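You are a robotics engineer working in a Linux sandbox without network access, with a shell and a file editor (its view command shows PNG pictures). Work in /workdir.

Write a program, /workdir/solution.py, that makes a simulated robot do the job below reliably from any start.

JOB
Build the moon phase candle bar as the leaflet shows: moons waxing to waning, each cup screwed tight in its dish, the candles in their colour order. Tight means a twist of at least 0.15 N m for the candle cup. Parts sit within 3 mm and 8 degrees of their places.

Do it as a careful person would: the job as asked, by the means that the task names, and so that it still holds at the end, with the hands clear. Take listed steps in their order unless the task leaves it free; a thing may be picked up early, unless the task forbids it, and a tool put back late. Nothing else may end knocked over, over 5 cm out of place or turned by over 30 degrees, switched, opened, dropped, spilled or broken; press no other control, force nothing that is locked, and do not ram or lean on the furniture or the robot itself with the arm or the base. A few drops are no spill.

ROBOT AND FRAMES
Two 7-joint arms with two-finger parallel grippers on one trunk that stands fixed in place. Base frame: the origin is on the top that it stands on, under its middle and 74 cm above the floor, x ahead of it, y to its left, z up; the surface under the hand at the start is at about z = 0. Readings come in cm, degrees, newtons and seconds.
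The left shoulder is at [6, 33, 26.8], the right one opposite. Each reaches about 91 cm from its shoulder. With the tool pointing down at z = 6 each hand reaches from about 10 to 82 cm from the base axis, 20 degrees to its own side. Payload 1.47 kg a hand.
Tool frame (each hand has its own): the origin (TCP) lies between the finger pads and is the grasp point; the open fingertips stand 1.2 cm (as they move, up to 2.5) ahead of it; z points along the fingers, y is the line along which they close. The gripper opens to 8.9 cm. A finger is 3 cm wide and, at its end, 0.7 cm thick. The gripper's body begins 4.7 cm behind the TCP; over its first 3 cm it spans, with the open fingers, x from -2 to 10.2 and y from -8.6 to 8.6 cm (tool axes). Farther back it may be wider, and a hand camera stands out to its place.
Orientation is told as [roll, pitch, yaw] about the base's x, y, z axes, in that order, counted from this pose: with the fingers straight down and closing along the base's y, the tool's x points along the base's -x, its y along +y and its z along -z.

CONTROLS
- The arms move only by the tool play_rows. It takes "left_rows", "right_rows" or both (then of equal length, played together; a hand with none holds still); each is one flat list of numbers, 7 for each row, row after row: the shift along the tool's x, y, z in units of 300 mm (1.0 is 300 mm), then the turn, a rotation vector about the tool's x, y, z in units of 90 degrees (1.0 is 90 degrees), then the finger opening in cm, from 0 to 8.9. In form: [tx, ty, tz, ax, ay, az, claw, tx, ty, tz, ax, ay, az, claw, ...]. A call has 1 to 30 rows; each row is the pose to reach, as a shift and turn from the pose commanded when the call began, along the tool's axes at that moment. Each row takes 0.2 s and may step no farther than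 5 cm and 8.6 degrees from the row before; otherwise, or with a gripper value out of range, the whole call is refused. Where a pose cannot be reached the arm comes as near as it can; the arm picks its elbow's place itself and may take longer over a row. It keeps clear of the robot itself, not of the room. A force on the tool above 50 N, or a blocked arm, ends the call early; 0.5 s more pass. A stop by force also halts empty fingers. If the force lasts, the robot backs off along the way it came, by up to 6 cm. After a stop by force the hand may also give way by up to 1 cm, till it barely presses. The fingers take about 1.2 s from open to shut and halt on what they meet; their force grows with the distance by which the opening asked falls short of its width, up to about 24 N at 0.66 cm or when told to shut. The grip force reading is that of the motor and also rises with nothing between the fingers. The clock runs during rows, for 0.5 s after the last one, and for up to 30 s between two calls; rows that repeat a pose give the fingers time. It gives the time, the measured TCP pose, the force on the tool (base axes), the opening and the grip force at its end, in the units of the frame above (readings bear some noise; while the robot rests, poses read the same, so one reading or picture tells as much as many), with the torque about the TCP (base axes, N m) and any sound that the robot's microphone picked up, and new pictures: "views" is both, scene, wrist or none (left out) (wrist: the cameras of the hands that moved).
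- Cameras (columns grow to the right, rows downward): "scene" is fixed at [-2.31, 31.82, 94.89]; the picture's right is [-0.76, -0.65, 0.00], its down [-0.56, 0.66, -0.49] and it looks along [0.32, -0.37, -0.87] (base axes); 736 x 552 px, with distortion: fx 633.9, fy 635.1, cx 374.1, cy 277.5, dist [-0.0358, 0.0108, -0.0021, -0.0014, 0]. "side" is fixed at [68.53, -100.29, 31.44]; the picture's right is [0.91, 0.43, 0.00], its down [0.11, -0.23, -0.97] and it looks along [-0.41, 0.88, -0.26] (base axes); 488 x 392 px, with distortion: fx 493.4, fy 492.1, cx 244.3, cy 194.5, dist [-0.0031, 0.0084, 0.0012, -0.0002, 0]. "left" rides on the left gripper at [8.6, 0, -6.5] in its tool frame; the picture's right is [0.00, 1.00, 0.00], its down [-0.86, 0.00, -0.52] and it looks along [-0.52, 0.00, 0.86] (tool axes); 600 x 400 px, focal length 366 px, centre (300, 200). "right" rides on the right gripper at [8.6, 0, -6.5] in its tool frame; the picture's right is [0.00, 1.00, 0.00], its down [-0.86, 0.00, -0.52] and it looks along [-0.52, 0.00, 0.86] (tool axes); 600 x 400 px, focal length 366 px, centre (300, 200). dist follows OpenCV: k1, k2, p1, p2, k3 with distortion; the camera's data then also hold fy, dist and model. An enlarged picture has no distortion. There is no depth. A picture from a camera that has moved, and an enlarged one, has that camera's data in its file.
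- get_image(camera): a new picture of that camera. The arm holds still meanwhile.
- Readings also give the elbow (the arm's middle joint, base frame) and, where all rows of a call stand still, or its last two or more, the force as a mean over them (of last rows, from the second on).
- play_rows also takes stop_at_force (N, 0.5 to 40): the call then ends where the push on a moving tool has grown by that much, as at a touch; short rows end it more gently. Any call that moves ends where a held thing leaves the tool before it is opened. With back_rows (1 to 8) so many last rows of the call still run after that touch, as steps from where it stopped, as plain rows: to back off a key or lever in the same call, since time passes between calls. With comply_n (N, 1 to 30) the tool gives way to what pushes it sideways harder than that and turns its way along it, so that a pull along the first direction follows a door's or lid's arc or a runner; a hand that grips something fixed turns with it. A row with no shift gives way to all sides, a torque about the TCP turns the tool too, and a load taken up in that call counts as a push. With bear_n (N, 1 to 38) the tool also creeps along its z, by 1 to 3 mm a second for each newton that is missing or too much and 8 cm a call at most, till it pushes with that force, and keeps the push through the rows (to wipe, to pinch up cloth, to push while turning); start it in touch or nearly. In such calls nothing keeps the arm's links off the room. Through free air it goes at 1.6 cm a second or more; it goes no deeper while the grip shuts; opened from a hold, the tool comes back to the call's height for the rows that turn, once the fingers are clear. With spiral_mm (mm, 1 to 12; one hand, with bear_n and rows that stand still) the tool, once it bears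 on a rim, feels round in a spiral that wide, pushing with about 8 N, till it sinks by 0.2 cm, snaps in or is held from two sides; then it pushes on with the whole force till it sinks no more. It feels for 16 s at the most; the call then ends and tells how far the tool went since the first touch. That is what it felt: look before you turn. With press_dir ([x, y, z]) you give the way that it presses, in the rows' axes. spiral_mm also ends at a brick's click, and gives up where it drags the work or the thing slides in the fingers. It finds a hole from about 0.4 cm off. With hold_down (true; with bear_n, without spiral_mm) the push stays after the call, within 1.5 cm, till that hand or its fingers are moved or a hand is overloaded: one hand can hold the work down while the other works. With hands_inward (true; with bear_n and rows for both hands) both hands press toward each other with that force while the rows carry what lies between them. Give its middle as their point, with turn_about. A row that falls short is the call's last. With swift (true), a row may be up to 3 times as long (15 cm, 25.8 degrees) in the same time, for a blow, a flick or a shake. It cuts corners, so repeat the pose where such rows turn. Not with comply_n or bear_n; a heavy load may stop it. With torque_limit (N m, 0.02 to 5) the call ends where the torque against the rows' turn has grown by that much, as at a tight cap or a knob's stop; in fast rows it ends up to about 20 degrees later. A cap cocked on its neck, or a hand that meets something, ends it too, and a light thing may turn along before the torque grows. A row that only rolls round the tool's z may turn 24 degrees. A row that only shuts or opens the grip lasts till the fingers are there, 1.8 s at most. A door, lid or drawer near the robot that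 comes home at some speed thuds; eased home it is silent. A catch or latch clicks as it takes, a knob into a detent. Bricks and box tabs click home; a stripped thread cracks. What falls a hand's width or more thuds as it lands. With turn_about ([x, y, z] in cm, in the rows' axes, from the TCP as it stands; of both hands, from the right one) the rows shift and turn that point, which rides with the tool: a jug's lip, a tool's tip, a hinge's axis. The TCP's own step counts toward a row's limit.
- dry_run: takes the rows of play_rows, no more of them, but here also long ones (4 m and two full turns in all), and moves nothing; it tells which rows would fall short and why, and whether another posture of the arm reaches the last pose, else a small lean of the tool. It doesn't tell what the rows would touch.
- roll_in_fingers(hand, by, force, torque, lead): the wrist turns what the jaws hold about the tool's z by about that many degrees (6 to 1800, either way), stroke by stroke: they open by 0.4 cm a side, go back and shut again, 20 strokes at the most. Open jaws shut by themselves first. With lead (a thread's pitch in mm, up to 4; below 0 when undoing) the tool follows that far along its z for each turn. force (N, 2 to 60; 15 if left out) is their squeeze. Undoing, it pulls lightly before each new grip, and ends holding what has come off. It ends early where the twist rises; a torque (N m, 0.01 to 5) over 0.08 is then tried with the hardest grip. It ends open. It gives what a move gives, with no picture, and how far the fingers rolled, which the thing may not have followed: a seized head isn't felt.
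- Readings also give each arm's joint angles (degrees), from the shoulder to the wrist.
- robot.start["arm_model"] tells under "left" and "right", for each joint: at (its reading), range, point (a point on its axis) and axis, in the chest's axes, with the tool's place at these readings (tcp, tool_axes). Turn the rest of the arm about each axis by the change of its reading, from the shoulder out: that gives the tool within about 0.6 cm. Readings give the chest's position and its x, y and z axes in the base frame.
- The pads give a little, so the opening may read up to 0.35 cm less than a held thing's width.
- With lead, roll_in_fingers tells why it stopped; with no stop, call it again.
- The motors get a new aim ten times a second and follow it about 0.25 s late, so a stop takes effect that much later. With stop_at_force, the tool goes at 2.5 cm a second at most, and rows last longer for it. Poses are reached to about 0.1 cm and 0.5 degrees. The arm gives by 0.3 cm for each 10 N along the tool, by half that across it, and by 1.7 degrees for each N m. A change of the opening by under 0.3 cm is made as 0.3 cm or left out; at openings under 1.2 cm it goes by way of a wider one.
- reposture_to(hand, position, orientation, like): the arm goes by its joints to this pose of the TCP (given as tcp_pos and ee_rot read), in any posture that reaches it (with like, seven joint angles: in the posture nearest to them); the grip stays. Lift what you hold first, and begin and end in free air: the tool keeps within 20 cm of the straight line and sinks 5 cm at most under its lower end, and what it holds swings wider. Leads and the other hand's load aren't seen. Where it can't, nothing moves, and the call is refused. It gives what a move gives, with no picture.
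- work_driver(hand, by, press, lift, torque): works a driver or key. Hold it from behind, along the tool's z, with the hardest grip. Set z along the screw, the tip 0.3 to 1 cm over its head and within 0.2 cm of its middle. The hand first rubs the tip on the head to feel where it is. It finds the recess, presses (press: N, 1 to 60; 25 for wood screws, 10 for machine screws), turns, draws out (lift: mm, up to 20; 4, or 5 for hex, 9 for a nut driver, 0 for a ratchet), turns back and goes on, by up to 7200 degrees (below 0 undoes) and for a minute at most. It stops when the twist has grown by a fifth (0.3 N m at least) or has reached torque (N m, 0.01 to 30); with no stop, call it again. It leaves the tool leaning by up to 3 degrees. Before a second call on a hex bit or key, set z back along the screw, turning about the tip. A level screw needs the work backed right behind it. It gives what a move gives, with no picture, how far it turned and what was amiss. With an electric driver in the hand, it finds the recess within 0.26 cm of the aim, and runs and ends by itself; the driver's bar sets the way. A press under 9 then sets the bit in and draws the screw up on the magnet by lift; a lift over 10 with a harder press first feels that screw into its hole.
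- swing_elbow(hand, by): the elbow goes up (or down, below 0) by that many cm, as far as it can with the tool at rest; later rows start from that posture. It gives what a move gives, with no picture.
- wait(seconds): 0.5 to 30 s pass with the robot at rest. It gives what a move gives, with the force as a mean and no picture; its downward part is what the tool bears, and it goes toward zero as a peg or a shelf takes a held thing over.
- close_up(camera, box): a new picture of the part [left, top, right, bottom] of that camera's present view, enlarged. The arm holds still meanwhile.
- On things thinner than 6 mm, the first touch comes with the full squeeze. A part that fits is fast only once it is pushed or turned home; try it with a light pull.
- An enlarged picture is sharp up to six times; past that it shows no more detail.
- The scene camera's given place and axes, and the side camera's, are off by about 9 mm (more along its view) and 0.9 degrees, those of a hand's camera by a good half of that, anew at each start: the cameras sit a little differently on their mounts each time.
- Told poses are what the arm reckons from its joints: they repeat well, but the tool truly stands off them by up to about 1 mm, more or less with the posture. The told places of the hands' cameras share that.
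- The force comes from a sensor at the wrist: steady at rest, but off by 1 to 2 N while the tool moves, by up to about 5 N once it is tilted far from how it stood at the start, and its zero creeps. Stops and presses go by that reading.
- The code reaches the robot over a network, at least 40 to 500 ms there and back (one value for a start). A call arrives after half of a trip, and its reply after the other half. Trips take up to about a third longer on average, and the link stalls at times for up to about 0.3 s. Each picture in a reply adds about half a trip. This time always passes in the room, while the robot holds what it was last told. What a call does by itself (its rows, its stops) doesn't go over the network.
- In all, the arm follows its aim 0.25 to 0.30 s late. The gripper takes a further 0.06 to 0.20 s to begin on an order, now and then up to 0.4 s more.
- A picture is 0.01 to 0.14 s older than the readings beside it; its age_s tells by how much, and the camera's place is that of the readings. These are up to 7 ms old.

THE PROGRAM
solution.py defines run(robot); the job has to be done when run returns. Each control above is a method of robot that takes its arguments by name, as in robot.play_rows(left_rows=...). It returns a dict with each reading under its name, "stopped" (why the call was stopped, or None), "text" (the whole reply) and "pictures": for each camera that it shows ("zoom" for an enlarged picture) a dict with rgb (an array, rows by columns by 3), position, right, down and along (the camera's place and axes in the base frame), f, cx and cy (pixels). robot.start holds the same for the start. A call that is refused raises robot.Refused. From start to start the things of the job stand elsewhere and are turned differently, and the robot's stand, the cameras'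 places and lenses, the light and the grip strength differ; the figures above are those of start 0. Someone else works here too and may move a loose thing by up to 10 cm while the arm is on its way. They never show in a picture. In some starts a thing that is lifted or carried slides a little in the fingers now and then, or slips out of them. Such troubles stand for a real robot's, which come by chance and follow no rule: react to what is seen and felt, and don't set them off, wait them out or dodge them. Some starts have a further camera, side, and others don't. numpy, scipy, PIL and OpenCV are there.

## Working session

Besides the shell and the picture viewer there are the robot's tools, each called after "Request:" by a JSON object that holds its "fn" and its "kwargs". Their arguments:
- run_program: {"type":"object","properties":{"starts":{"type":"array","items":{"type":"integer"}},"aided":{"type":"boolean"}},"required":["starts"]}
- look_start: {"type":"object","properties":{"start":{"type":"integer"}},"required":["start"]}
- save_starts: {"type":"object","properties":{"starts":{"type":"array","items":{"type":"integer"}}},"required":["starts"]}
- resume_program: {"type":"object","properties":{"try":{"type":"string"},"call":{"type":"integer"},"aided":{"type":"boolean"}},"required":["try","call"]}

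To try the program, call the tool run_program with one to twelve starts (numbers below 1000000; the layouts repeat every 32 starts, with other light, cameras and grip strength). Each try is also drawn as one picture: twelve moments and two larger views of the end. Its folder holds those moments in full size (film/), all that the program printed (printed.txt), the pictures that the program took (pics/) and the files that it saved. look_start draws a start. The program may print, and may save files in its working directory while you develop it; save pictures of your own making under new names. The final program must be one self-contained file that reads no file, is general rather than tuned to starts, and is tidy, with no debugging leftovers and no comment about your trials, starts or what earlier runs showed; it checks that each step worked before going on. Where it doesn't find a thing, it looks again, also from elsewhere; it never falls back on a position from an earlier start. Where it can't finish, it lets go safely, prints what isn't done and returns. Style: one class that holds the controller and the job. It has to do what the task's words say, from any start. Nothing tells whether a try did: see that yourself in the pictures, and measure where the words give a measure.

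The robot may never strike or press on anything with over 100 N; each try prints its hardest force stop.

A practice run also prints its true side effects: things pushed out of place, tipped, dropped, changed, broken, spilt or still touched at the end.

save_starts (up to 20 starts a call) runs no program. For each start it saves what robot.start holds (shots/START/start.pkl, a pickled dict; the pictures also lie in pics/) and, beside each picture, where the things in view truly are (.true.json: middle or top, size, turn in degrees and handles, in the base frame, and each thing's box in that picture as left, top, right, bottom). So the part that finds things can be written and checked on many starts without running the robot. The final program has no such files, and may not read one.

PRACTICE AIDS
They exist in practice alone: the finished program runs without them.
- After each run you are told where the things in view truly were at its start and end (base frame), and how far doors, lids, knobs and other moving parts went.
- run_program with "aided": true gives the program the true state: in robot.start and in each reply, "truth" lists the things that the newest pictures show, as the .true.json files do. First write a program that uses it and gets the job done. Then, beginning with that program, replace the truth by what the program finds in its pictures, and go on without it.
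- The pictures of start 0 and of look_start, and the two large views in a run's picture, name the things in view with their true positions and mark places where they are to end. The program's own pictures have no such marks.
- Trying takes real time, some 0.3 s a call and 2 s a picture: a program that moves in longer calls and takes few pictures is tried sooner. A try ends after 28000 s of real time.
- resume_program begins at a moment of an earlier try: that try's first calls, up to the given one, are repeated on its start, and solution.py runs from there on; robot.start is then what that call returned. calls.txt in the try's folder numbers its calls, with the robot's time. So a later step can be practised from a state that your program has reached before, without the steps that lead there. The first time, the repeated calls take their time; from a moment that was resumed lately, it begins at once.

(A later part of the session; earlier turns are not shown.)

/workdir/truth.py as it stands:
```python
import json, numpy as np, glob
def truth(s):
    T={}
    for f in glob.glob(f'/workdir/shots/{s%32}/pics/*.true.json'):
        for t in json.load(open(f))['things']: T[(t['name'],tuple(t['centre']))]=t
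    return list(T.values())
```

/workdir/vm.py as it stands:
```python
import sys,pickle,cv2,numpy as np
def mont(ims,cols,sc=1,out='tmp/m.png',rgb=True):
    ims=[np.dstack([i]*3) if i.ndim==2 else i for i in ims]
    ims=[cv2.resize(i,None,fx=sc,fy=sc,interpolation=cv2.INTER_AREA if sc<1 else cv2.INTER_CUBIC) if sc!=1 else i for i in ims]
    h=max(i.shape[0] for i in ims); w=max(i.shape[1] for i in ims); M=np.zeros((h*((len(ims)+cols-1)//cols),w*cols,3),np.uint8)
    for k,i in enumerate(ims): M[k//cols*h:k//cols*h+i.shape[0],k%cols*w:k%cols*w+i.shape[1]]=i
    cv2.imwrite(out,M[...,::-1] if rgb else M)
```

```bash
cd /workdir; cat src/e_survey.py
```

```text
    # ------------------------------------------------------------------ looking round

    def look_from(self, arm, choices):
        """One view for each (poses, penalties) pair of which the arm can reach a pose."""
        views = []
        for poses, penalties in choices:
            try:
                self.go(arm, poses, penalties)
                views.append(self.look(arm))
            except Setback:
                continue
        return views

    def sweep(self, arm):
        """Views from high up, all round the arm's column; no two sweeps running look from the same places."""
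        arm.sweeps += 1
        stations = [(95, 34), (60, 46), (28, 36), (0, 48), (-30, 40), (-65, 38)]
        if arm.sweeps % 2 == 0:
            stations = [(115, 40), (75, 33), (42, 50), (10, 35), (-20, 52), (-50, 34)]
        if not arm.parked:
            stations.reverse()
        return self.look_from(arm, [([self.around(arm, heading + aside, reach, 42, 18) for aside in (0, -8, 8)], [0, 1, 1])
                                    for heading, reach in stations])

    def circle_bar(self, arm):
        """Views of the bar from all sides and from two heights."""
        places, outward = np.arange(-18, 19, 6), bearing(self.bar[:3, 3] - arm.shoulder)
        return self.look_from(arm, [([hand_pose(apply(self.bar, [x, 0, (15, 26)[k % 2]]), outward + 45 * k - 157) for x in places],
                                     0.05 * abs(places - (-12, 12, 12, -12)[k % 4])) for k in range(8)])

    def get_bearings(self):
        """Finds the bar and the leaflet, calibrates the hand cameras and takes stock."""
        self.clutter[:] = 15
        self.clutter[self.cells([52, 0])[0]:] = 30
        self.map_obstacles()
        self.park(self.arms[1])
        views = []
        for _ in range(3):
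            for arm in self.arms:
                views += self.sweep(arm)
                self.learn_table_colour(arm, [view for view in views if view.arm is arm])
            (bar_score, bar), (leaflet_score, leaflet) = self.spot_bar(views), self.spot_leaflet(views)
            if min(bar_score, leaflet_score) > 0.4:
                break
        else:
            raise Setback('the bar or the leaflet is not in sight')
        self.bar, self.leaflet = bar, leaflet
        self.clutter[:] = 11.7
        self.map_obstacles()
        fits = []
        for arm in self.arms[::-1]:
            views += self.circle_bar(arm)
            fits.append(self.calibrate(self.best_views([view for view in views if view.arm is arm], self.bar[:3, 3], 11), self.bar))
        self.bar, agreement = max(fits, key=lambda fit: fit[1])
        if agreement < 0.3:
            raise Setback('the cameras cannot be calibrated on the bar')
        views = [self.unmasked(view) for view in views]
        self.leaflet = self.spot_leaflet(views)[1]
        self.take_stock(views)

    def survey(self):
        """Looks over the whole table afresh, and once more from elsewhere if a part is missing."""
        views = []
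        for _ in range(2):
            views += [view for arm in sorted(self.arms, key=lambda arm: arm.parked) for view in self.sweep(arm)]
            try:
                self.sight_bar(self.best_views(views, self.bar[:3, 3], 4))
            except Setback:
                bar = self.spot_bar(views)[1]
                bar = max(bar, bar @ turn(z=180), key=lambda pose: pose[:3, 0] @ self.bar[:3, 0])
                self.sight_bar(self.best_views(views, bar[:3, 3], 4), bar)
            self.take_stock(views)
            if not any(self.lacking(kind) for kind in WIDTHS):
                break

    def peer(self, arm, part, azimuths):
        """A slanting view of a part from one of these sides."""
        point, poses, penalties = middle(part), [], []
        for azimuth, aside, tilt, back in product(azimuths, (0, -20, 20), (-22, -8), (10, 17)):
            poses.append(hand_pose(point, azimuth + aside, tilt) @ shift(z=-back))
            sight = np.linspace(point, (poses[-1] @ arm.mount)[:3, 3], 20)[3:]
            hidden = self.room(np.c_[sight, np.ones(len(sight))]).min() < 0
            penalties.append(3 * hidden + 0.05 * abs(aside) + 0.05 * tilt + 0.05 * back)
        self.go(arm, poses, np.array(penalties))
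        return self.look(arm)

    def sight(self, views, guesses, radius, yaws=()):
        """The best of the guesses, fitted closely to the views."""
        part = self.recognise(views, guesses, radius, yaws)
        if part.score < 0.45:
            raise Setback(f'the {part.kind} is not where it was')
        outline = [np.vstack(part.shape[1:]), part.shape[0]] if part.kind == 'moon' else part.shape
        flat = shift(*part.pose[:3, 3]) @ turn(z=bearing(part.pose[:3, 1]) - 90)
        pieces = [(apply(inverse(flat) @ part.pose, piece), part.colour) for piece in outline]
        fitted, _ = self.align(views, flat, pieces, (3, 2, 2), (0.3, 0.3, 0, 0, 0, 3 * bool(yaws)))
        return moved(part, fitted @ inverse(flat) @ part.pose)

    @staticmethod
    def cup_guesses(spot):
        poses = [shift(z=1.2) @ turn(z=yaw) @ turn(y=90) for yaw in range(0, 180, 20)] + [shift(z=1.55)]
        return [make_part('cup', None, spot @ pose) for pose in poses]

    def thread_shows(self, view, pose):
        """Whether the end of a cup that the pose's z points to has only the small hole, not the wide, dark socket."""
        centres = lattice((-0.3, 0.3), (-0.3, 0.3), (1.55, 1.55), 0.05)[:, None]
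        inner, face = (np.median(self.sample(self.feature(view, 'light'), self.project(view, apply(pose, centres + circle(radius)))), 1)
                       for radius in (0.52, 0.97))
        return (inner > 0.56 * face).all()

    def inspect_cup(self, arm, cup):
        """Settles how a cup rests and which end is the socket.

        From one side alone, a standing cup and one that lies along the line of sight look alike.
        """
        views, sides = [], range(0, 360, 45) if standing(cup) else bearing(cup.pose[:3, 2]) + np.array([90, 270])
        for _ in range(4):
            views.append(self.peer(arm, cup, sides))
            cup = self.sight(views, self.cup_guesses(shift(*cup.pose[:2, 3], self.floor(middle(cup)))), 1.5, (7, 3))
            eye = (inverse(cup.pose) @ self.camera(views[-1]))[:3, 3]
            if len(views) > 1 and abs(eye[2]) - 1.55 > 0.38 * np.linalg.norm(eye):
                near_end = cup.pose @ turn(y=180 * (eye[2] < 0))
                return moved(cup, near_end @ turn(y=180 * self.thread_shows(views[-1], near_end)))
            across = bearing(self.camera(views[0])[:3, 3] - middle(cup)) + 90
            doubtful = standing(cup) or (len(views) == 1 and abs(eye[2]) > abs(eye[1]))
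            sides = (across if doubtful else bearing(cup.pose[:3, 2])) + np.array([0, 180])
        raise Setback('neither end of the cup can be seen')

    def inspect_moon(self, arm, moon):
        """Settles a moon's phase by its face."""
        view = self.peer(arm, moon, bearing(moon.pose[:3, 1]) + np.array([0, 180]))
        return self.sight([view], [make_part('moon', phase, moon.pose @ turn(z=yaw)) for phase in MOONS for yaw in (0, 180)], 1.5)

    def inspect(self, part):
        """Takes a closer look at a moon or a cup that is known only from afar."""
        if part.known or part.kind not in ('moon', 'cup'):
            return
        self.map_obstacles()
        arms = sorted(self.arms, key=lambda arm: abs(np.linalg.norm((arm.shoulder - middle(part))[:2]) - 35) + 12 * arm.parked)
        for arm in arms:
            try:
                found = self.inspect_moon(arm, part) if part.kind == 'moon' else self.inspect_cup(arm, part)
                return vars(part).update(vars(found), known=True)
            except Setback:
                if arm is arms[-1]:
                    raise

    def sight_bar(self, views, guess=None):
        """Corrects the bar's pose; feeling for a hole may have dragged it a little."""
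        guess = self.bar if guess is None else guess
        tall = [PLACES[key] for key in self.done if key[0] in ('moon', 'candle')]
        best, most = None, 0.4
        for offset in [np.zeros(3), *circle(0.5, number=6), *circle(1.0, number=10), *circle(1.6, number=14)] if views else []:
            start = guess @ shift(*offset)
            clear = [self.masked(view, [moved(part, start @ part.pose) for part in tall]) for view in views]
            bar, agreement = self.align(clear, start, self.bar_pieces(), (8, 4, 2))
            if agreement > most:
                best, most = self.align(clear, bar, self.bar_pieces()[1:], (3, 2), (0.3, 0.3, 0, 0, 0, 1))[0], agreement
            if most > 0.65:
                break
        if best is None:
            raise Setback('the bar is not where it was')
        self.bar = best
```

```bash
cd /workdir; cat src/f_job.py
```

```text
    # ------------------------------------------------------------------ planning a transfer

    @staticmethod
    def grasps(part):
        """Families of tool poses that take the part; within a family it comes to sit alike in the hand."""
        width, axis = WIDTHS[part.kind], part.pose[:3, 2]

        def across(tilt, yaw, along=0.0, roll=0.0):
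            point = apply(part.pose, [0, 0, along])
            grasp = pinch(point, bearing(axis) + yaw, tilt, width, point[2] - width / 2 + 0.1 + 0.04 * abs(roll))
            return part.pose @ turn(z=roll) @ inverse(part.pose) @ grasp

        if not standing(part):
            for hold in (55, 180, 0.94), (-35, 0, 0.94), (45, 180, 1.05), (-45, 0, 1.05), (-25, 0, 0.94), *product((0, 25, -25), (0, 180)):
                yield 0.5 * (abs(hold[0]) == 25), [across(*hold)]
            for penalty, yaws in (4, (0, 180)), (8, (-12, 12, 168, 192)):
                yield penalty, [across(*hold) for hold in product((0, 25, -25, 45, -45, 58), yaws, [0], (0, 15, -15))]
        elif axis[2] < 0:
            for tilt, yaw in (55, 180), (-35, 0), (45, 180), (-45, 0):
                hold = turn(y=-90) @ pinch(np.array([1.0, 0, 0]), yaw, tilt, width, 0.1 - width / 2)
                yield 0, [shift(*part.pose[:3, 3]) @ turn(z=azimuth) @ hold for azimuth in range(0, 360, 15)]
        else:
            point = apply(part.pose, [{'crescent': 1, 'half': 1, 'gibbous': 0.6}.get(part.sort, 0), 0, 0])
            yaw = bearing(part.pose[:3, 0])
            families = [[yaw], [yaw + 180]] if part.kind == 'moon' else [range(0, 360, 15)]
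            for (rank, (height, floor)), tilt, azimuths in product(enumerate(HOLDS[part.kind]), (0, 20, -20, 38, -38), families):
                yield 2 * rank + 0.05 * abs(tilt), [pinch(point + height * UP, azimuth, tilt, width, point[2] + floor) for azimuth in azimuths]

    @staticmethod
    def in_hand(part, grasp):
        """The part in the tool's frame; a round one is given the turn that lays its y along the tool's."""
        pose = inverse(grasp) @ part.pose
        return moved(part, pose if part.kind == 'moon' else pose @ turn(z=bearing(pose[1]) - 90))

    def plan_setting(self, arm, load, goals, screwed):
        """The cost, the posture above and the tool pose for setting a load down at the handiest goal."""
        seats = [goal @ inverse(load.pose) for goal in goals]
        seats = [seat for seat in seats if seat[2, 2] < (-0.999 if screwed else -0.35)]
        if not seats:
            return np.inf, None, None
        routes = [[shift(z=HOVER) @ seat, seat @ shift(z=-HOVER)] + [seat @ turn(z=roll) for roll in (-120, -60) if screwed] + [seat]
                  for seat in seats]
        costs, postures = self.plan(arm, routes, WIDTHS[load.kind] + SPARE)
        if screwed:
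            cameras = np.array([[seat @ turn(z=-roll) @ CAMERA_MOUNT for roll in range(0, 121, 30)] for seat in seats])
            costs += np.maximum(0, 13 - np.linalg.norm(cameras[..., :2, 3] - arm.shoulder[:2], axis=2).min(1))
        return costs.min(), postures[costs.argmin()], seats[costs.argmin()]

    def plan_transfer(self, arms, part, goals, screwed=False):
        """The cheapest way for one of the arms to take the part to one of the goal poses."""
        best = SimpleNamespace(cost=np.inf)
        for (penalty, grasps), arm in product(self.grasps(part), arms):
            extra = penalty + 0.5 * arm.parked
            if extra >= best.cost:
                continue
            routes = [[grasp @ shift(z=-HOVER), shift(z=HOVER) @ grasp, grasp] for grasp in grasps]
            costs, postures = self.plan(arm, routes, WIDTHS[part.kind] + SPARE)
            grasp, cost = grasps[costs.argmin()], costs.min() + extra
            if cost < best.cost:
                cost += self.plan_setting(arm, self.in_hand(part, grasp), goals, screwed)[0]
            if cost < best.cost:
                best = SimpleNamespace(cost=cost, arm=arm, grasp=grasp, posture=postures[costs.argmin()], goals=goals)
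        return best

    @staticmethod
    def variants(part):
        """The poses that differ only by the part's symmetry."""
        step = 15 if part.kind != 'moon' else 180 if part.sort == 'full' else 360
        return [yawed(part.pose, yaw) for yaw in range(0, 360, step)]

    def free_spots(self, near):
        """Roomy places on the table, the handier first."""
        points = lattice((4, 60), (-60, 60), (0, 0), 2)
        room = self.levels[0][1][self.cells(points)]
        reaches = np.linalg.norm(points[:, None, :2] - [arm.shoulder[:2] for arm in self.arms], axis=2)
        costs = (np.maximum(0, 9 - room) + 0.2 * np.maximum(0, 28 - reaches.min(1))
                 + 0.05 * np.linalg.norm(points[:, None] - near, axis=2).sum(1))
        spots = []
        for index in np.argsort(costs):
            if room[index] > 3.5 and len(spots) < 20 and all(np.linalg.norm(points[index] - spot) > 7 for spot in spots):
                spots.append(points[index])
        return [shift(*spot) for spot in spots]

    def plan_staging(self, part, target):
        """A transfer to a free spot: upright if it can then go on to its target, else lying where there is more room."""
        spots, options = self.free_spots([middle(part), middle(target)]), []
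        for spot in spots:
            staged = moved(part, spot @ shift(z=1.55 * (part.kind == 'cup')))
            transfer = self.plan_transfer(self.arms, part, self.variants(staged))
            if transfer.cost < np.inf:
                transfer.cost += self.plan_transfer(self.arms, staged, self.variants(target), part.kind == 'cup').cost
                options.append(transfer)
            if sum(option.cost < np.inf for option in options) == 3:
                break
        awkward = part.kind == 'cup' and all(option.cost > 9 for option in options)
        for spot in spots[:6] if awkward else []:
            lying = [spot @ shift(z=1.2) @ turn(z=yaw) @ turn(y=90) for yaw in range(0, 360, 30)]
            routes = [[next(self.grasps(moved(part, pose)))[1][0]] for pose in lying]
            costs = np.min([self.plan(arm, routes, WIDTHS['cup'] + SPARE)[0] for arm in self.arms], 0)
            goals = [pose @ turn(z=roll) for pose, cost in zip(lying, costs) if cost < costs.min() + 1 for roll in (0, 180)]
            options.append(self.plan_transfer(self.arms, part, goals))
            options[-1].cost += costs.min()
        return min(options, key=lambda option: option.cost, default=SimpleNamespace(cost=np.inf))

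    # ------------------------------------------------------------------ handling

    def check_hold(self, arm):
        if abs(self.width(arm) - WIDTHS[arm.load.kind]) > 0.4:
            kind, arm.load = arm.load.kind, None
            raise Setback(f'the {kind} is not in the hand')

    def take(self, part, transfer):
        """Looks at the part once more from above, grips it and lifts it."""
        arm, hold = transfer.arm, inverse(part.pose) @ transfer.grasp
        self.grip(arm, WIDTHS[part.kind] + SPARE)
        self.travel(arm, transfer.grasp @ shift(z=-HOVER), transfer.posture, then=transfer.grasp)
        found = self.sight([self.look(arm)], [part], 1.5, (3,) if part.kind == 'moon' or not standing(part) else ())
        if part.kind == 'moon':
            found.pose = found.pose @ shift(x=(inverse(found.pose) @ part.pose)[0, 3])
        grasp = found.pose @ hold
        self.misses.append((arm, transfer.posture))
        if self.move(arm, grasp @ shift(z=0.5 - HOVER), 1.0) or self.move(arm, grasp, 0.5, stop_at_force=5):
            raise Setback(f'the hand met something on its way to the {part.kind}')
        self.grip(arm, max(0.0, WIDTHS[part.kind] - 0.8))
        arm.load, arm.source = self.in_hand(found, grasp), found
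        self.check_hold(arm)
        self.misses.pop()
        self.parts = [other for other in self.parts if other is not part]
        self.rise(arm, HOVER, step=0.7)
        self.check_hold(arm)

    def carry(self, arm, goals, screwed=False):
        """Brings the hand over the handiest goal and gives the tool pose that has its load there."""
        def attempt():
            cost, posture, seat = self.plan_setting(arm, arm.load, goals, screwed)
            if cost == np.inf:
                raise Setback(f'the {arm.load.kind} cannot be set down there')
            self.travel(arm, shift(z=HOVER) @ seat, posture, then=seat)
            return seat

        return self.insist(attempt)

    def height_over(self, arm, seat):
        self.check_hold(arm)
        return self.pose(arm)[2, 3] - seat[2, 3]

    def lower(self, arm, seat, depth):
        """Lowers the load till it touches; tells how far above the seat it stays."""
        self.check_hold(arm)
        if not self.move(arm, shift(z=depth + 0.5) @ seat, 0.5, stop_at_force=5):
            self.move(arm, shift(z=-0.5) @ seat, 0.15, stop_at_force=3)
        return self.height_over(arm, seat)

    def press(self, arm, seat, **options):
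        """Pushes the load straight down; tells how far above the seat it stays."""
        self.move(arm, arm.aim, hold=4, bear_n=8, press_dir=(-arm.aim[2, :3]).tolist(), **options)
        arm.aim = self.pose(arm)
        return self.height_over(arm, seat)

    def insert(self, arm, seat, spiral):
        """Lowers the load into its place, feeling round for the way in if it lands on the rim; tells whether it went in.

        A load that has slid in the fingers keeps the tool high even when it is in. For a cup, only screwing can tell.
        """
        depth = DEPTHS[arm.load.kind]
        height, highest = self.lower(arm, seat, depth), 0.65 * depth
        if 0.15 < height < depth + 1:
            height = self.press(arm, seat)
        if highest < height < depth + 1:
            highest = depth + 1 if arm.load.kind == 'cup' else max(depth - 0.25, height - depth / 2)
            height = self.press(arm, seat, spiral_mm=spiral)
        if height > highest:
            self.rise(arm, HOVER - height, step=0.7)
        return height <= highest

    def release(self, arm):
        self.grip(arm, WIDTHS[arm.load.kind] + SPARE)
        arm.load = None

    def withdraw(self, arm):
        self.move(arm, arm.aim @ shift(z=-HOVER), 1.0)

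    def change_posture(self, arm, cramped):
        """Leaves the cup on its stud and comes down round it again in another posture."""
        goals = self.variants(moved(arm.load, arm.aim @ arm.load.pose))
        self.misses.append((arm, cramped))
        self.grip(arm, WIDTHS['cup'] + SPARE)
        self.withdraw(arm)
        if self.move(arm, self.carry(arm, goals, screwed=True), 0.5, stop_at_force=5):
            raise Setback('the hand met something on its way to the cup')

    def screw_tight(self, arm):
        """Turns the cup on its stud till the twist rises at the thread's end; if it does not, the cup is lifted off again."""
        start, rolled, stop = arm.aim, 0.0, ''
        self.grip(arm, WIDTHS['cup'] + SPARE)
        for _ in range(8):
            posture = self.joints(arm)
            reply = self.call('roll_in_fingers', hand=arm.name, by=1700 - rolled, force=20, torque=TWIST, lead=1.0)
            rolled, stop, arm.aim = rolled + abs(reply['fingers rolled']), reply['stopped'] or '', self.pose(arm)
            if rolled > 1600 or (stop and 'room' not in stop):
                break
            if stop:
                self.change_posture(arm, posture)
                start = arm.aim
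        if 'twist' in stop:
            if rolled > 600:
                return True
            self.call('roll_in_fingers', hand=arm.name, by=-rolled - 180, force=20, torque=2 * TWIST, lead=-1.0)
            arm.aim = self.pose(arm)
        self.grip(arm, WIDTHS['cup'] + SPARE)
        self.move(arm, start)
        self.grip(arm, WIDTHS['cup'] - 0.8)
        if self.rise(arm, HOVER, step=0.3, stop_at_force=6):
            self.release(arm)
            raise Setback('the cup neither tightens nor comes off')
        self.check_hold(arm)
        return False

    def stage(self, part, transfer):
        """Moves a part to a free spot."""
        arm = transfer.arm
        self.take(part, transfer)
        seat = self.carry(arm, transfer.goals)
        if self.lower(arm, seat, 0.5) > 1.0:
            self.rise(arm, HOVER, step=0.7)
            raise Setback('the spot is not free')
        vars(part).update(pose=seat @ arm.load.pose, known=False)
        self.parts.append(part)
        self.release(arm)
        self.withdraw(arm)

    def put_back(self, arm):
        """Returns the load to where it was taken from or, failing that, lowers it till it rests on something."""
        self.check_hold(arm)
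        part = arm.source
        try:
            seat = self.carry(arm, self.variants(part))
            if part.kind in ('dish', 'cup') or not any(self.insert(arm, seat, spiral) for spiral in (4, 8)):
                self.lower(arm, seat, DEPTHS[part.kind])
        except Setback:
            if arm.load:
                self.rise(arm, -self.pose(arm)[2, 3], step=1.5, stop_at_force=4)
        if arm.load:
            self.release(arm)

    def fit(self, arm, key):
        """Puts the load in its place on the bar."""
        kind, screwed = key[0], key[0] == 'cup'
        for spiral in (3, 5, 8):
            seat = inverse(self.bar) @ self.carry(arm, self.variants(self.target(key)), screwed)
            self.sight_bar([self.look(arm)])
            if self.insert(arm, shift(z=THREAD * screwed) @ self.bar @ seat, spiral) and (not screwed or self.screw_tight(arm)):
                self.release(arm)
                return self.withdraw(arm)
        raise Setback(f'the {kind} does not go into its place')

    # ------------------------------------------------------------------ the job

    def target(self, key):
        return moved(PLACES[key], self.bar @ PLACES[key].pose)

    def shows(self, views, key):
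        """Whether one of the views shows the part in its place."""
        return any(self.rate([view], self.target(key), 0.3).score > 0.55 for view in views)

    def confirm(self, arm, key):
        """Counts a place as done if the part is seen in it, from above or else from a side."""
        self.done.add(key)
        self.map_obstacles()
        for side in (0, -90, 90):
            with suppress(Setback):
                azimuths = bearing(self.bar[:3, 0]) + side + np.array([-30, 0, 30])
                view = self.peer(arm, self.target(key), azimuths) if side else self.look(arm)
                with suppress(Setback):
                    self.sight_bar([view])
                if self.shows([view], key):
                    return
        self.done.remove(key)
        raise Setback(f'the {key[0]} is not in its place')

    def choose(self, key):
        """The loose part for a place: one that lies on the bar, else one as far left or right among its like as the place is."""
        target = self.target(key)
        rivals = [self.target(other) for other in PLACES if other not in self.done and (other[0], PLACES[other].sort) == (key[0], target.sort)]
        rank = sum(rival.pose[1, 3] < target.pose[1, 3] - 0.1 for rival in rivals)
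        while True:
            alike = [part for part in self.parts if (part.kind, part.sort) == (target.kind, target.sort)]
            alike = alike or [part for part in self.parts if part.kind == target.kind == 'moon' and not part.known]
            if not alike:
                raise Setback(f'no {target.kind} for this place is in sight')
            alike = [part for part in alike if self.floor(part.pose[:3, 3])] or alike
            part = sorted(alike, key=lambda part: part.pose[1, 3])[min(rank, len(alike) - 1)]
            self.inspect(part)
            if part.sort == target.sort:
                return part

    def fetch(self, part, target):
        """Takes the part so that it can go to its target and gives the arm; if there is no such way, stages it."""
        self.map_obstacles(part)
        transfer = self.plan_transfer(self.arms, part, self.variants(target), part.kind == 'cup')
        if transfer.cost < np.inf:
            self.take(part, transfer)
            return transfer.arm
        if part.kind in ('dish', 'cup'):
            transfer = self.plan_staging(part, target)
        if transfer.cost == np.inf:
            raise Setback(f'no way was found to bring the {part.kind} to its place')
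        return self.stage(part, transfer)

    def place(self, key):
        part = self.choose(key)
        for _ in range(4):
            self.inspect(part)
            arm = self.insist(lambda: self.fetch(part, self.target(key)))
            if arm:
                self.fit(arm, key)
                return self.confirm(arm, key)
        raise Setback(f'the {part.kind} could not be brought within reach')

    def recover(self):
        """Brings the hands up, empty."""
        self.map_obstacles()
        for arm in self.arms:
            with suppress(Setback):
                if arm.load:
                    self.put_back(arm)
            arm.load = None
            if self.pose(arm)[2, 3] < 20:
                self.grip(arm, min(8.9, max(arm.claw, self.width(arm) + SPARE)))
                self.withdraw(arm)

    def achieve(self, key):
        """Tries for a place; after a setback, everything is looked at afresh."""
        for _ in range(5):
            if key in self.done or self.patience == 0:
                break
            try:
                if self.stale:
                    self.survey()
                self.stale = False
                self.place(key)
            except Setback as setback:
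                print(f'{key[0]} {key[1] + 1}: {setback}')
                self.stale, self.patience = True, self.patience - 1
                self.recover()
        self.misses = []

    def review(self):
        """Looks the bar over and strikes off what is no longer in its place."""
        self.map_obstacles()
        views = self.circle_bar(min(self.arms, key=lambda arm: arm.parked))
        self.sight_bar(self.best_views(views, self.bar[:3, 3], 3))
        for key in list(self.done):
            if key[0] in ('moon', 'candle') and not self.shows(views, key):
                self.done.remove(key)
                self.stale = True

    def build(self):
        self.get_bearings()
        for _ in range(2):
            for kind, index in PLACES:
                if kind not in BENEATH or (BENEATH[kind], index) in self.done:
                    self.achieve((kind, index))
            with suppress(Setback):
                self.review()
            if len(self.done) == len(PLACES):
                break

    def finish(self):
        """Clears the hands away and says what is not done."""
        self.recover()
        for arm in self.arms:
            with suppress(Setback):
                if not arm.parked:
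                    self.park(arm)
        missing = [f'{kind} {index + 1}' for kind, index in PLACES if (kind, index) not in self.done]
        print('Not done: ' + ', '.join(missing) if missing else 'The candle bar is built.')

    def run(self):
        try:
            self.build()
        except (Setback, self.robot.Refused) as reason:
            print(f'Giving up: {reason}')
        self.finish()


def run(robot):
    CandleBar(robot).run()
```

```bash
cd /workdir; for s in 45 46 47 48 49; do echo "=== $s"; ./lg.sh 033 $s rolled 200 | grep -vE "vias" | head -40; done; cat build.sh; cat lg.sh
```

```text
=== 45
66 t110 rolled sight i_cup cup [3.58,-10.82,1.2] ax [-0.07,1.0,0.0] d [-0.04,-0.22] score 0.79
73 t124 rolled sight i_cup cup [3.57,-10.87,1.2] ax [-0.1,1.0,0.0] d [-0.05,-0.27] score 0.78
77 t131 rolled sight i_cup cup [3.55,-10.65,1.2] ax [-0.08,1.0,0.0] d [-0.01,0.22] score 0.82
77 t131 rolled rolled grasp pen 4 roll -15.0
77 t131 rolled stage to [12.0,12.0,1.2] ax [1.0,0.0,0.0]
77 t131 rolled take right cup cost 1.21 tilt 0.0 q [136,-38,-25,169,-35,57,-136]
81 t139 rolled sight take cup [3.58,-10.66,1.2] ax [0.09,-1.0,-0.0] d [0.02,-0.01] score 0.89
85 t149 rolled held w 2.35
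92 t163 rolled lower 0.03 F [-0.1,-0.3,0.5]
96 t169 rolled sight i_cup cup [12.08,12.04,1.2] ax [0.87,0.49,0.0] d [0.08,0.04] score 0.84
98 t172 rolled sight i_cup cup [12.0,11.94,1.2] ax [0.85,0.53,0.0] d [-0.08,-0.1] score 0.84
104 t181 rolled sight i_cup cup [7.2,-43.69,1.2] ax [-0.88,0.48,0.0] d [0.26,-0.02] score 0.87
106 t184 rolled sight i_cup cup [7.09,-43.63,1.2] ax [-0.88,0.47,0.0] d [-0.11,0.06] score 0.85
106 t184 rolled rolled grasp pen 4 roll 15.0
106 t184 rolled stage to [24.0,4.0,1.2] ax [-0.5,-0.87,0.0]
106 t184 rolled take right cup cost 3.05 tilt 43.08 q [-56,-3,0,153,-10,76,152]
110 t193 rolled sight take cup [6.9,-43.67,1.2] ax [-0.87,0.49,0.0] d [-0.19,-0.04] score 0.8
114 t202 rolled held w 2.35
122 t219 rolled lower -0.02 F [0.1,-0.4,0.8]
126 t228 rolled sight i_cup cup [24.23,4.26,1.2] ax [0.51,0.86,0.0] d [0.23,0.26] score 0.85
128 t230 rolled sight i_cup cup [24.23,4.26,1.2] ax [0.51,0.86,0.0] d [0.0,0.01] score 0.85
=== 46
73 t111 rolled sight i_cup cup [15.7,-35.2,1.2] ax [-0.34,0.94,0.0] d [0.03,-0.03] score 0.9
75 t113 rolled sight i_cup cup [15.7,-35.2,1.2] ax [-0.33,0.94,0.0] d [-0.01,0.0] score 0.9
75 t113 rolled rolled grasp pen 4 roll -15.0
75 t113 rolled stage to [52.0,-48.0,1.2] ax [-0.87,-0.5,0.0]
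75 t113 rolled take right cup cost 3.75 tilt 43.08 q [-43,-4,0,154,10,76,-152]
78 t123 rolled BLOCKED right the arm cannot get down there [-38,-4,-4,154,10,76,-152] -> [-43,-4,0,154,10,76,-152]
=== 47
68 t115 rolled sight i_cup cup [21.1,39.38,1.2] ax [-0.93,0.36,0.0] d [-0.06,-0.03] score 0.86
70 t118 rolled sight i_cup cup [21.12,39.39,1.2] ax [-0.94,0.35,0.0] d [0.02,0.01] score 0.85
70 t118 rolled rolled grasp pen 4 roll -15.0
70 t118 rolled stage to [54.0,50.0,1.2] ax [0.0,1.0,0.0]
70 t118 rolled take left cup cost 2.8 tilt -0.0 q [-108,-95,67,164,62,114,64]
76 t132 rolled sight take cup [21.36,39.44,1.2] ax [0.92,-0.4,-0.0] d [0.24,0.05] score 0.91
80 t144 rolled held w 2.35
85 t153 rolled lower 0.02 F [0.4,-0.1,0.2]
89 t159 rolled sight i_cup cup [54.15,50.17,1.2] ax [0.87,0.5,0.0] d [0.15,0.17] score 0.91
91 t162 rolled sight i_cup cup [54.07,50.03,1.2] ax [0.85,0.52,0.0] d [-0.08,-0.14] score 0.86
95 t169 rolled sight i_cup cup [31.42,-38.38,1.2] ax [0.5,0.86,0.0] d [0.02,0.05] score 0.86
97 t173 rolled sight i_cup cup [31.43,-38.37,1.2] ax [0.51,0.86,0.0] d [0.01,0.01] score 0.86
97 t173 rolled rolled grasp pen 4 roll -15.0
97 t173 rolled stage to [30.0,-38.0,1.2] ax [0.0,1.0,0.0]
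97 t173 rolled take left cup cost 0.54 tilt 24.09 q [62,42,8,89,16,23,-71]
106 t192 rolled sight take cup [31.51,-38.41,1.2] ax [0.44,0.9,0.0] d [0.09,-0.04] score 0.83
109 t200 rolled SETBACK the cup is not in the hand
=== 48
67 t134 rolled sight i_cup cup [23.16,42.15,1.2] ax [-0.01,1.0,0.0] d [-0.09,0.04] score 0.87
69 t137 rolled sight i_cup cup [23.17,42.15,1.2] ax [-0.01,1.0,0.0] d [0.01,0.0] score 0.86
69 t137 rolled rolled grasp pen 4 roll 15.0
69 t137 rolled stage to [48.0,28.0,1.2] ax [0.5,0.87,0.0]
69 t137 rolled take left cup cost 0.65 tilt -0.0 q [-21,-28,1,164,-6,58,-106]
73 t148 rolled sight take cup [23.21,42.29,1.2] ax [-0.05,1.0,0.0] d [0.04,0.13] score 0.9
76 t156 rolled SETBACK the cup is not in the hand
80 t163 rolled sight i_cup cup [26.84,52.0,1.2] ax [0.27,0.96,0.0] d [-0.06,0.26] score 0.89
82 t166 rolled sight i_cup cup [26.82,51.86,1.2] ax [0.25,0.97,0.0] d [-0.03,-0.15] score 0.88
82 t166 rolled rolled grasp pen 4 roll -15.0
82 t166 rolled stage to [28.0,60.0,1.2] ax [-0.87,0.5,0.0]
82 t166 rolled take left cup cost 0.96 tilt -24.09 q [-43,7,0,132,2,71,35]
86 t174 rolled sight take cup [26.85,51.71,1.2] ax [-0.29,-0.96,-0.0] d [0.03,-0.15] score 0.89
90 t185 rolled held w 2.37
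95 t195 rolled lower 0.05 F [0.3,0.4,0.2]
99 t203 rolled sight i_cup cup [28.11,59.86,1.2] ax [1.0,0.02,0.0] d [0.11,-0.14] score 0.89
101 t206 rolled sight i_cup cup [28.24,59.86,1.2] ax [1.0,0.03,0.0] d [0.13,-0.0] score 0.87
=== 49
66 t106 rolled sight i_cup cup [10.97,-0.18,1.2] ax [0.61,0.79,0.0] d [0.01,-0.07] score 0.83
68 t108 rolled sight i_cup cup [10.95,-0.21,1.2] ax [0.6,0.8,0.0] d [-0.02,-0.02] score 0.84
68 t108 rolled rolled grasp pen 4 roll 15.0
68 t108 rolled stage to [46.0,24.0,1.2] ax [0.87,0.5,0.0]
68 t108 rolled take left cup cost 2.73 tilt 43.08 q [43,-5,2,158,62,55,-125]
72 t118 rolled sight take cup [11.02,-0.05,1.2] ax [-0.61,-0.79,-0.0] d [0.07,0.16] score 0.78
76 t127 rolled  7 (left hand): the held thing left the tool; the comman [11.9,0.2,7.95] F [0.0,-0.3,-0.2] w 1.6
76 t127 rolled SETBACK the cup is not in the hand
83 t139 rolled sight i_cup cup [27.32,-43.04,1.2] ax [-0.24,0.97,0.0] d [0.0,-0.02] score 0.87
85 t141 rolled sight i_cup cup [27.32,-42.85,1.2] ax [-0.19,0.98,0.0] d [0.0,0.18] score 0.85
85 t141 rolled rolled grasp pen 4 roll 15.0
85 t141 rolled stage to [24.0,-46.0,1.2] ax [0.5,0.87,0.0]
85 t141 rolled take right cup cost 2.05 tilt 24.09 q [-63,14,2,136,-154,-53,-5]
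93 t156 rolled sight take cup [27.22,-42.75,1.2] ax [0.24,-0.97,-0.0] d [-0.1,0.1] score 0.86
96 t162 rolled SETBACK the cup is not in the hand
#!/bin/bash
# usage: build.sh [dev tail]
cd /workdir; cat src/[a-z]_*.py $1 > solution.py; python -c "import ast;ast.parse(open('solution.py').read())" && wc -l solution.py
#!/bin/bash
# usage: lg.sh run start step-regex
grep -E " ($3) " runs/$1_start$2/log.txt | grep -v "the force on the tool changed\|SNAP fit\|REFUSED" | sed 's/stopped play_rows stopped in row//; s/ None / /; s/inspect_/i_/; s/, /,/g' | cut -c1-${4:-170}
```

```bash
cd /workdir; cat dev/log.py | head -120; for s in "47 104 110" "48 71 77" "49 70 77" "49 91 97"; do set -- $s; echo == $s; sed -n "$2,$3p" runs/033_start$1/calls.txt | cut -c1-400; done
```

```text
import pickle, time, sys, traceback, zlib, base64
class Dev(CandleBar):
    saved, lines, n, step, states = [], [], 0, None, {}
    def snapshot(self):
        d = {k: v for k, v in vars(self).items() if k not in ('robot', 'levels', 'truth', 'features')}
        d['reading'] = {k: v for k, v in self.reading.items() if k not in ('pictures', 'truth')}
        self.states[self.n] = zlib.compress(pickle.dumps(d))
    def fit(self, arm, key):
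        self.snapshot(); self.log('SNAP fit'); return super().fit(arm, key)
    def survey(self):
        self.snapshot(); self.log('SNAP survey'); return super().survey()
    def log(self, *a, show=False):
        s = '%d t%.0f %s ' % (self.n, self.reading['t'], self.step or '') + ' '.join(str(np.round(x, 2).tolist()) if isinstance(x, (np.ndarray, float, np.floating)) else str(x) for x in a)
        self.lines.append(s)
        if show: print(s)
    def call(self, control, **k):
        try: r = super().call(control, **k)
        except self.robot.Refused as e:
            self.log('REFUSED', control, str(e)[:150]); raise
        self.n += 1
        if r.get('truth'): self.truth = r['truth']
        if r.get('stopped'):
            h = k.get('hand') or ('left' if 'left_rows' in k else 'right')
            self.log('stopped', control, r['stopped'][:70], np.array(r[h + '_tcp_pos']), 'F', np.array(r[h + '_ft_force']), 'w', r[h + '_grip_width'])
        if 'spiral_mm' in k: self.log('spiral text', [l[:200] for l in r['text'].split('\n') if not l.startswith(('left', 'right', 'chest', 't:', 'truth'))])
        snd = [l for l in r['text'].split('\n') if l.startswith('sound')]
        if snd: self.log(snd[0])
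        if control == 'roll_in_fingers': self.log([l for l in r['text'].split('\n') if l.startswith(('fingers rolled', 'strokes'))], np.array(r[k['hand'] + '_tcp_pos']), 'q', np.round(r[k['hand'] + '_joint angles']).astype(int))
        return r
    def look(self, arm):
        self.truth = None
        v = super().look(arm)
        self.saved.append(dict(rgb=cv2.imencode('.png', v.rgb)[1], f=v.f, cx=v.centre[0] + .5, cy=v.centre[1] + .5, tool=v.tool, hand=arm.name, opening=v.opening,
            tag=sys._getframe(1).f_code.co_name, n=self.n, step=self.step, load=arm.load and (arm.load.kind, arm.load.sort, arm.load.pose), bar=self.bar, done=set(self.done), truth=self.truth,
            parts=[(p.kind, p.sort, p.pose) for p in self.parts]))
        return v
    def calibrate(self, views, pose):
        r = super().calibrate(views, pose); self.log('calibrated', views[0].arm.name, len(views), 'agree', r[1], r[0][:2, 3], bearing(r[0][:3, 0])); return r
    def take_stock(self, views):
        t = time.time(); super().take_stock(views)
        self.log('stock', len(views), '%.0fs' % (time.time() - t), ' '.join('%s%s(%.0f,%.0f)%d' % (p.kind[:2], (p.sort or '')[:2], *middle(p)[:2], 100 * p.score) for p in self.parts))
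    def sight(self, views, guesses, radius, yaws=()):
        try: p = super().sight(views, guesses, radius, yaws)
        except Setback: self.log('sight failed', self.recognise(views, guesses, radius, yaws).score); raise
        self.saved[-1]['found'] = (p.kind, p.sort, p.pose)
        self.log('sight', sys._getframe(1).f_code.co_name, p.kind, p.sort, p.pose[:3, 3], 'ax', p.pose[:3, 2], 'd', (p.pose - guesses[0].pose)[:2, 3], 'score', self.rate(views, p, .3).score); return p
    def sight_bar(self, views, guess=None):
        b = self.bar
        try: super().sight_bar(views, guess)
        except Setback: self.log('BAR FAILED'); raise
        d = inverse(b) @ self.bar
        self.saved[-1]['found'] = self.bar
        self.log('bar d', d[:2, 3], bearing(d[:3, 0]))
    def blocked(self, arm, joints, why):
        self.log('BLOCKED', arm.name, why, self.joints(arm).round().astype(int), '->', joints.round().astype(int)); self.snapshot(); return super().blocked(arm, joints, why)
    def press(self, arm, seat, **k):
        h = super().press(arm, seat, **k); self.log('press', k, h, 'off', (self.pose(arm) - seat)[:2, 3]); return h
    def shows(self, views, key):
        self.log('shows', key, np.array([self.rate([v], self.target(key), .3).score for v in views])); return super().shows(views, key)
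    def stage(self, part, t):
        self.log('stage to', t.goals[0][:3, 3], 'ax', t.goals[0][:3, 2]); return super().stage(part, t)
    def put_back(self, arm):
        self.log('put back'); return super().put_back(arm)
    def take(self, part, t):
        self.log('take', t.arm.name, part.kind, part.sort, 'cost', t.cost, 'tilt', np.degrees(np.arcsin(t.grasp[2, 0])), 'q', t.posture.round().astype(int))
        super().take(part, t); self.log('held w', self.width(t.arm))
        if EXTRA: self.look(t.arm)
    def lower(self, arm, seat, depth):
        h = super().lower(arm, seat, depth); self.log('lower', h, 'F', np.array(self.reading[arm.name + '_ft_force'])); return h
    def find_way(self, arm, joints):
        w = super().find_way(arm, joints)
        if len(w) > 1: self.log('vias', len(w) - 1)
        return w
    def place(self, key):
        self.step = '%s%d' % key; self.snapshot(); self.log('SNAP real %.0f' % (time.time() - T0))
        if time.time() - T0 > LIMIT: raise RuntimeError('dev limit')
        try: return super().place(key)
        except Setback as e: self.log('SETBACK', e); raise
    def review(self):
        self.step = 'review'; self.snapshot(); self.log('SNAP review'); return super().review()
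EXTRA = True
LIMIT = 6000
PATIENCE = 10
STATE = None
T0 = time.time()
def job(c): c.run()
def run(robot):
    t = time.time()
    if STATE:
        c = Dev.__new__(Dev); vars(c).update(misses=[], stale=False, features={}, view_count=0, random=np.random.default_rng(0)); vars(c).update(pickle.loads(zlib.decompress(base64.b64decode(STATE)))); c.robot = robot
        if 'left_tcp_pos' in robot.start: c.reading = robot.start
        c.map_obstacles(); c.get_bearings = lambda: None
    else: c = Dev(robot)
    c.patience = PATIENCE
    try: job(c)
    except Exception: print(traceback.format_exc()[-500:])
    print('done', len(c.done), 'calls', c.n, 't', c.reading['t'], 'real %.0f' % (time.time() - t), 'cpu %.0f' % time.process_time(), 'MB', __import__('resource').getrusage(0).ru_maxrss // 1024)
    open('log.txt', 'w').write('\n'.join(c.lines) + '\n')
    pickle.dump(dict(states=c.states, views=c.saved, mounts=[a.mount for a in c.arms], colours=[getattr(a, 'table_colour', None) for a in c.arms], leaflet=c.leaflet, clutter=c.clutter.astype(np.float16)), open('views.pkl', 'wb'))
== 47 104 110
104 192.2 s reposture_to
105 192.4 s dry_run
106 192.7 s get_image
107 194.7 s play_rows
108 198.2 s play_rows
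109 199.7 s play_rows
110 201.2 s play_rows
== 48 71 77
71 148.0 s reposture_to
72 148.5 s dry_run
73 149.0 s get_image
74 150.5 s play_rows
75 154.2 s play_rows
76 155.9 s play_rows
77 157.7 s play_rows
== 49 70 77
70 118.0 s reposture_to
71 118.2 s dry_run
72 118.4 s get_image
73 119.4 s play_rows
74 123.5 s play_rows
75 125.0 s play_rows
76 126.8 s play_rows
77 128.1 s play_rows
== 49 91 97
91 156.2 s reposture_to
92 156.4 s dry_run
93 156.6 s get_image
94 157.5 s play_rows
95 160.9 s play_rows
96 162.1 s play_rows
97 163.5 s play_rows
```

```bash
cd /workdir; ls runs/033_start47 runs/033_start47/pics | head -80; cat tmp/drop.py
```

```text
runs/033_start47:
calls.txt
film
film.png
log.txt
pics
printed.txt
solution.py
views.pkl

runs/033_start47/pics:
000_left.json
000_left.png
000_right.json
000_right.png
000_scene.json
000_scene.png
000_side.json
000_side.png
009_left.json
009_left.png
011_left.json
011_left.png
014_left.json
014_left.png
016_left.json
016_left.png
019_left.json
019_left.png
021_left.json
021_left.png
025_right.json
025_right.png
027_right.json
027_right.png
030_right.json
030_right.png
032_right.json
032_right.png
035_right.json
035_right.png
037_right.json
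037_right.png
040_right.json
040_right.png
042_right.json
042_right.png
045_right.json
045_right.png
047_right.json
047_right.png
050_right.json
050_right.png
052_right.json
052_right.png
054_right.json
054_right.png
057_right.json
057_right.png
064_left.json
064_left.png
066_left.json
066_left.png
069_left.json
069_left.png
072_left.json
072_left.png
074_left.json
074_left.png
076_left.json
076_left.png
079_left.json
079_left.png
082_left.json
082_left.png
086_left.json
086_left.png
088_left.json
088_left.png
096_left.json
def job(c):
    c.get_bearings()
    rng = np.random.default_rng(int(abs(c.bar[1, 3]) * 1000))
    c.step = 'rolled'
    # leaning grasps on two cups
    cups = [p for p in c.parts if p.kind == 'cup']
    for part in cups[:2]:
        try:
            c.inspect(part); c.map_obstacles(part)
            fams = list(CandleBar.grasps(part))
            pen, G = fams[-1 if rng.random() < .4 else -2]
            G = [g for g in G if abs(g[2, 1]) > .1]; rng.shuffle(G)
            c.grasps = lambda p, G=G[:10], part=part: iter([(0, G)]) if p is part else CandleBar.grasps(p)
            def attempt():
                t = c.plan_staging(part, c.target(('cup', 1)))
                if t.cost == np.inf: raise Setback('no plan')
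                c.log('rolled grasp pen', pen, 'roll', np.degrees(np.arcsin(t.grasp[2, 1])))
                c.stage(part, t)
            c.insist(attempt)
            del c.grasps
            c.inspect(part)
        except Setback as e:
            c.log('SETBACK', e); vars(c).pop('grasps', None); c.recover()
    c.step = 'drop'
    keys = [('moon', int(i)) for i in rng.choice(7, 3, replace=False)] + [('candle', int(i)) for i in rng.choice(4, 2, replace=False)]
    for key in keys:
        try:
            part = c.choose(key); c.map_obstacles(part)
            t = c.plan_transfer(c.arms, part, c.variants(c.target(key)))
            h = rng.uniform(2, 7)
            rise = c.rise
            c.rise = lambda arm, height, **k: rise(arm, h, **k)
            c.take(part, t); del c.rise
            c.log('DROP', key, part.sort, part.pose[:3, 3], 'h', h)
            c.grip(t.arm, WIDTHS[key[0]] + 0.35); t.arm.load = None
            c.grip(t.arm, 3.0)
            c.rise(t.arm, 12 - h)
            c.parts.append(moved(part, part.pose)); c.parts[-1].kind = 'x'
            c.look(t.arm)
        except Setback as e:
            c.log('SETBACK', e); vars(c).pop('rise', None); c.recover()
    c.step = 'after'; c.map_obstacles()
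    c.survey()
LIMIT=3000
```

```bash
cd /workdir; cat off.py | head -60; grep -n "" runs/033_start48/log.txt | sed -n 8,22p | cut -c1-260; ls runs/033_start48/pics | sed -n 60,100p | tr '\n' ' '; ls runs/033_start48/film
```

```text
import glob,pickle,sys,time,os
sys.path.insert(0,'/workdir')
src=''.join(open(f).read() for f in sorted(glob.glob('/workdir/src/[a-z]_*.py')))
open('/workdir/tmp/built.py','w').write(src)
exec(compile(src,'/workdir/tmp/built.py','exec'))
from truth import truth
from vm import mont
np.set_printoptions(precision=2,suppress=True,linewidth=200)

class Fake:
    Refused=Exception
    def __init__(s,n): s.start=pickle.load(open(f'/workdir/shots/{n%32}/start.pkl','rb'))
def load(run,n):
    c=CandleBar(Fake(n)); V=[]
    for v in pickle.load(open(f'/workdir/runs/{run}_start{n}/views.pkl','rb')):
        w=c.make_view(c.arms[HANDS.index(v['hand'])],v,v['tool'],v['opening']); w.tag=v['tag']; V.append(w)
    for a in c.arms: c.learn_table_colour(a,[v for v in V if v.arm is a and v.tag=='s'])
    return c,V
def yaw(p): return bearing(p[:3,0])
def draw(c,v,pose,pieces,im=None,col=(0,255,0),sc=1):
    im=cv2.resize(v.rgb,None,fx=sc,fy=sc,interpolation=cv2.INTER_CUBIC) if im is None else im
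    for p in pieces:
        p=p[0] if isinstance(p,tuple) else p
        uv=np.clip((c.project(v,apply(pose,p))+.5)*sc-.5,-4000,4000)
        cv2.polylines(im,[cv2.convexHull(np.int32(uv*16))],True,col,1,cv2.LINE_AA,4)
    return im
def load2(run,n,tags=None):
    D=pickle.load(open(f'/workdir/runs/{run}_start{n}/views.pkl','rb')); c=CandleBar(Fake(n if n%32<22 else 0)); V=[]
    for a,m,col in zip(c.arms,D['mounts'],D['colours']): a.mount,a.table_colour=m,col
    c.leaflet=D['leaflet']; c.clutter=D['clutter'].astype(np.float32)
    for v in D['views']:
        if tags and v['tag'] not in tags: continue
        v=dict(v,rgb=cv2.imdecode(v['rgb'],1)); w=c.make_view(c.arms[HANDS.index(v['hand'])],v,v['tool'],v['opening'])
        w.load=v['load'] and make_part(*v['load'])
        for k in ('tag','n','step','bar','done','truth','parts'): setattr(w,k,v[k])
        w.found=v.get('found'); V.append(w)
    return c,V
def marks(c,v,pose,pieces,reach,im,sc):
    for p,name in pieces:
        pts,px,nm,sh=c.edge_marks(v,pose,p,name,reach)
        for u,s in zip(px,sh): cv2.circle(im,tuple(int(x) for x in (u+.5)*sc),1,(255,255,0) if s else (255,0,0),-1)
    return im
import zlib,re
def state(run,n,call,D=None):
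    D=D or pickle.load(open(f'/workdir/runs/{run}_start{n}/views.pkl','rb'))
    c=CandleBar.__new__(CandleBar); c.misses=[]; c.features={}; c.view_count=0; c.random=np.random.default_rng(0); vars(c).update(pickle.loads(zlib.decompress(D['states'][call]))); c.robot=Fake(0); c.map_obstacles(); return c
def loglines(run,n): return open(f'/workdir/runs/{run}_start{n}/log.txt').read().split('\n')
def desc(P): return '(%.0f,%.0f,%.0f az%.0f t%.0f)'%(*P[:3,3],bearing(P[:3,0]+1e-9*P[:3,2]),np.degrees(np.arcsin(P[2,0])))
8:69 t137 rolled stage to [48.0, 28.0, 1.2] ax [0.5, 0.87, 0.0]
9:69 t137 rolled take left cup None cost 0.65 tilt -0.0 q [-21, -28, 1, 164, -6, 58, -106]
10:73 t148 rolled sight take cup None [23.21, 42.29, 1.2] ax [-0.05, 1.0, 0.0] d [0.04, 0.13] score 0.9
11:76 t156 rolled SETBACK the cup is not in the hand
12:80 t163 rolled sight inspect_cup cup None [26.84, 52.0, 1.2] ax [0.27, 0.96, 0.0] d [-0.06, 0.26] score 0.89
13:82 t166 rolled sight inspect_cup cup None [26.82, 51.86, 1.2] ax [0.25, 0.97, 0.0] d [-0.03, -0.15] score 0.88
14:82 t166 rolled rolled grasp pen 4 roll -15.0
15:82 t166 rolled stage to [28.0, 60.0, 1.2] ax [-0.87, 0.5, 0.0]
16:82 t166 rolled take left cup None cost 0.96 tilt -24.09 q [-43, 7, 0, 132, 2, 71, 35]
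17:86 t174 rolled sight take cup None [26.85, 51.71, 1.2] ax [-0.29, -0.96, -0.0] d [0.03, -0.15] score 0.89
18:90 t185 rolled held w 2.37
19:95 t195 rolled stopped play_rows stopped in row 8 (left hand): the force on the tool changed by as much [28.07, 60.04, 3.64] F [0.3, 0.4, 0.2] w 2.37
20:95 t195 rolled lower 0.05 F [0.3, 0.4, 0.2]
21:99 t203 rolled sight inspect_cup cup None [28.11, 59.86, 1.2] ax [1.0, 0.02, 0.0] d [0.11, -0.14] score 0.89
22:101 t206 rolled sight inspect_cup cup None [28.24, 59.86, 1.2] ax [1.0, 0.03, 0.0] d [0.13, -0.0] score 0.87
076_left.png 078_left.json 078_left.png 081_left.json 081_left.png 086_left.json 086_left.png 089_left.json 089_left.png 094_left.json 094_left.png 103_left.json 103_left.png 105_left.json 105_left.png 110_left.json 110_left.png 116_left.json 116_left.png 125_left.json 125_left.png 128_left.json 128_left.png 130_left.json 130_left.png 134_left.json 134_left.png 140_left.json 140_left.png 145_left.json 145_left.png 149_right.json 149_right.png 154_right.json 154_right.png 160_right.json 160_right.png 164_right.json 164_right.png 169_left.json 169_left.png 00_0s.png
01_25s.png
02_42s.png
03_68s.png
04_94s.png
05_113s.png
06_154s.png
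07_185s.png
08_230s.png
09_285s.png
10_337s.png
11_401s.png
```

```bash
cd /workdir; for s in 47 48 49; do grep stock runs/033_start$s/log.txt | sed 's/mo[a-z]*([^)]*)[0-9]* //g; s/ca[a-z]*([^)]*)[0-9]* //g' | cut -c1-250; done
```

```text
65 t98  stock 28 11s cu(21,39)79 cu(31,-38)77 cu(26,43)76 cu(12,-19)74 di(13,0)88 di(11,14)86 di(52,38)81 di(48,-31)78
217 t372 after stock 12 6s cu(54,50)77 cu(28,-48)75 cu(26,43)74 cu(12,-19)73 di(48,-31)80 di(52,38)79 di(11,14)79 di(13,0)64
63 t114  stock 28 14s cu(23,42)81 cu(27,52)79 cu(51,-12)75 cu(34,-24)73 di(3,43)82 di(4,-10)82 di(22,-15)82 di(40,59)81
208 t400 after stock 12 6s cu(18,38)77 cu(51,-12)75 cu(28,60)74 cu(34,-24)71 di(4,-10)84 di(22,-15)82 di(2,43)82 di(40,59)79
64 t89  stock 28 11s cu(11,-0)80 cu(27,-43)79 cu(13,7)76 cu(52,-55)76 di(13,-22)87 di(33,-63)84 di(53,4)81 di(26,27)71
199 t299 after stock 12 5s cu(7,3)82 cu(25,-38)74 cu(13,7)68 cu(52,-54)67 di(13,-22)81 di(52,4)81 di(26,27)78 di(33,-63)73
```

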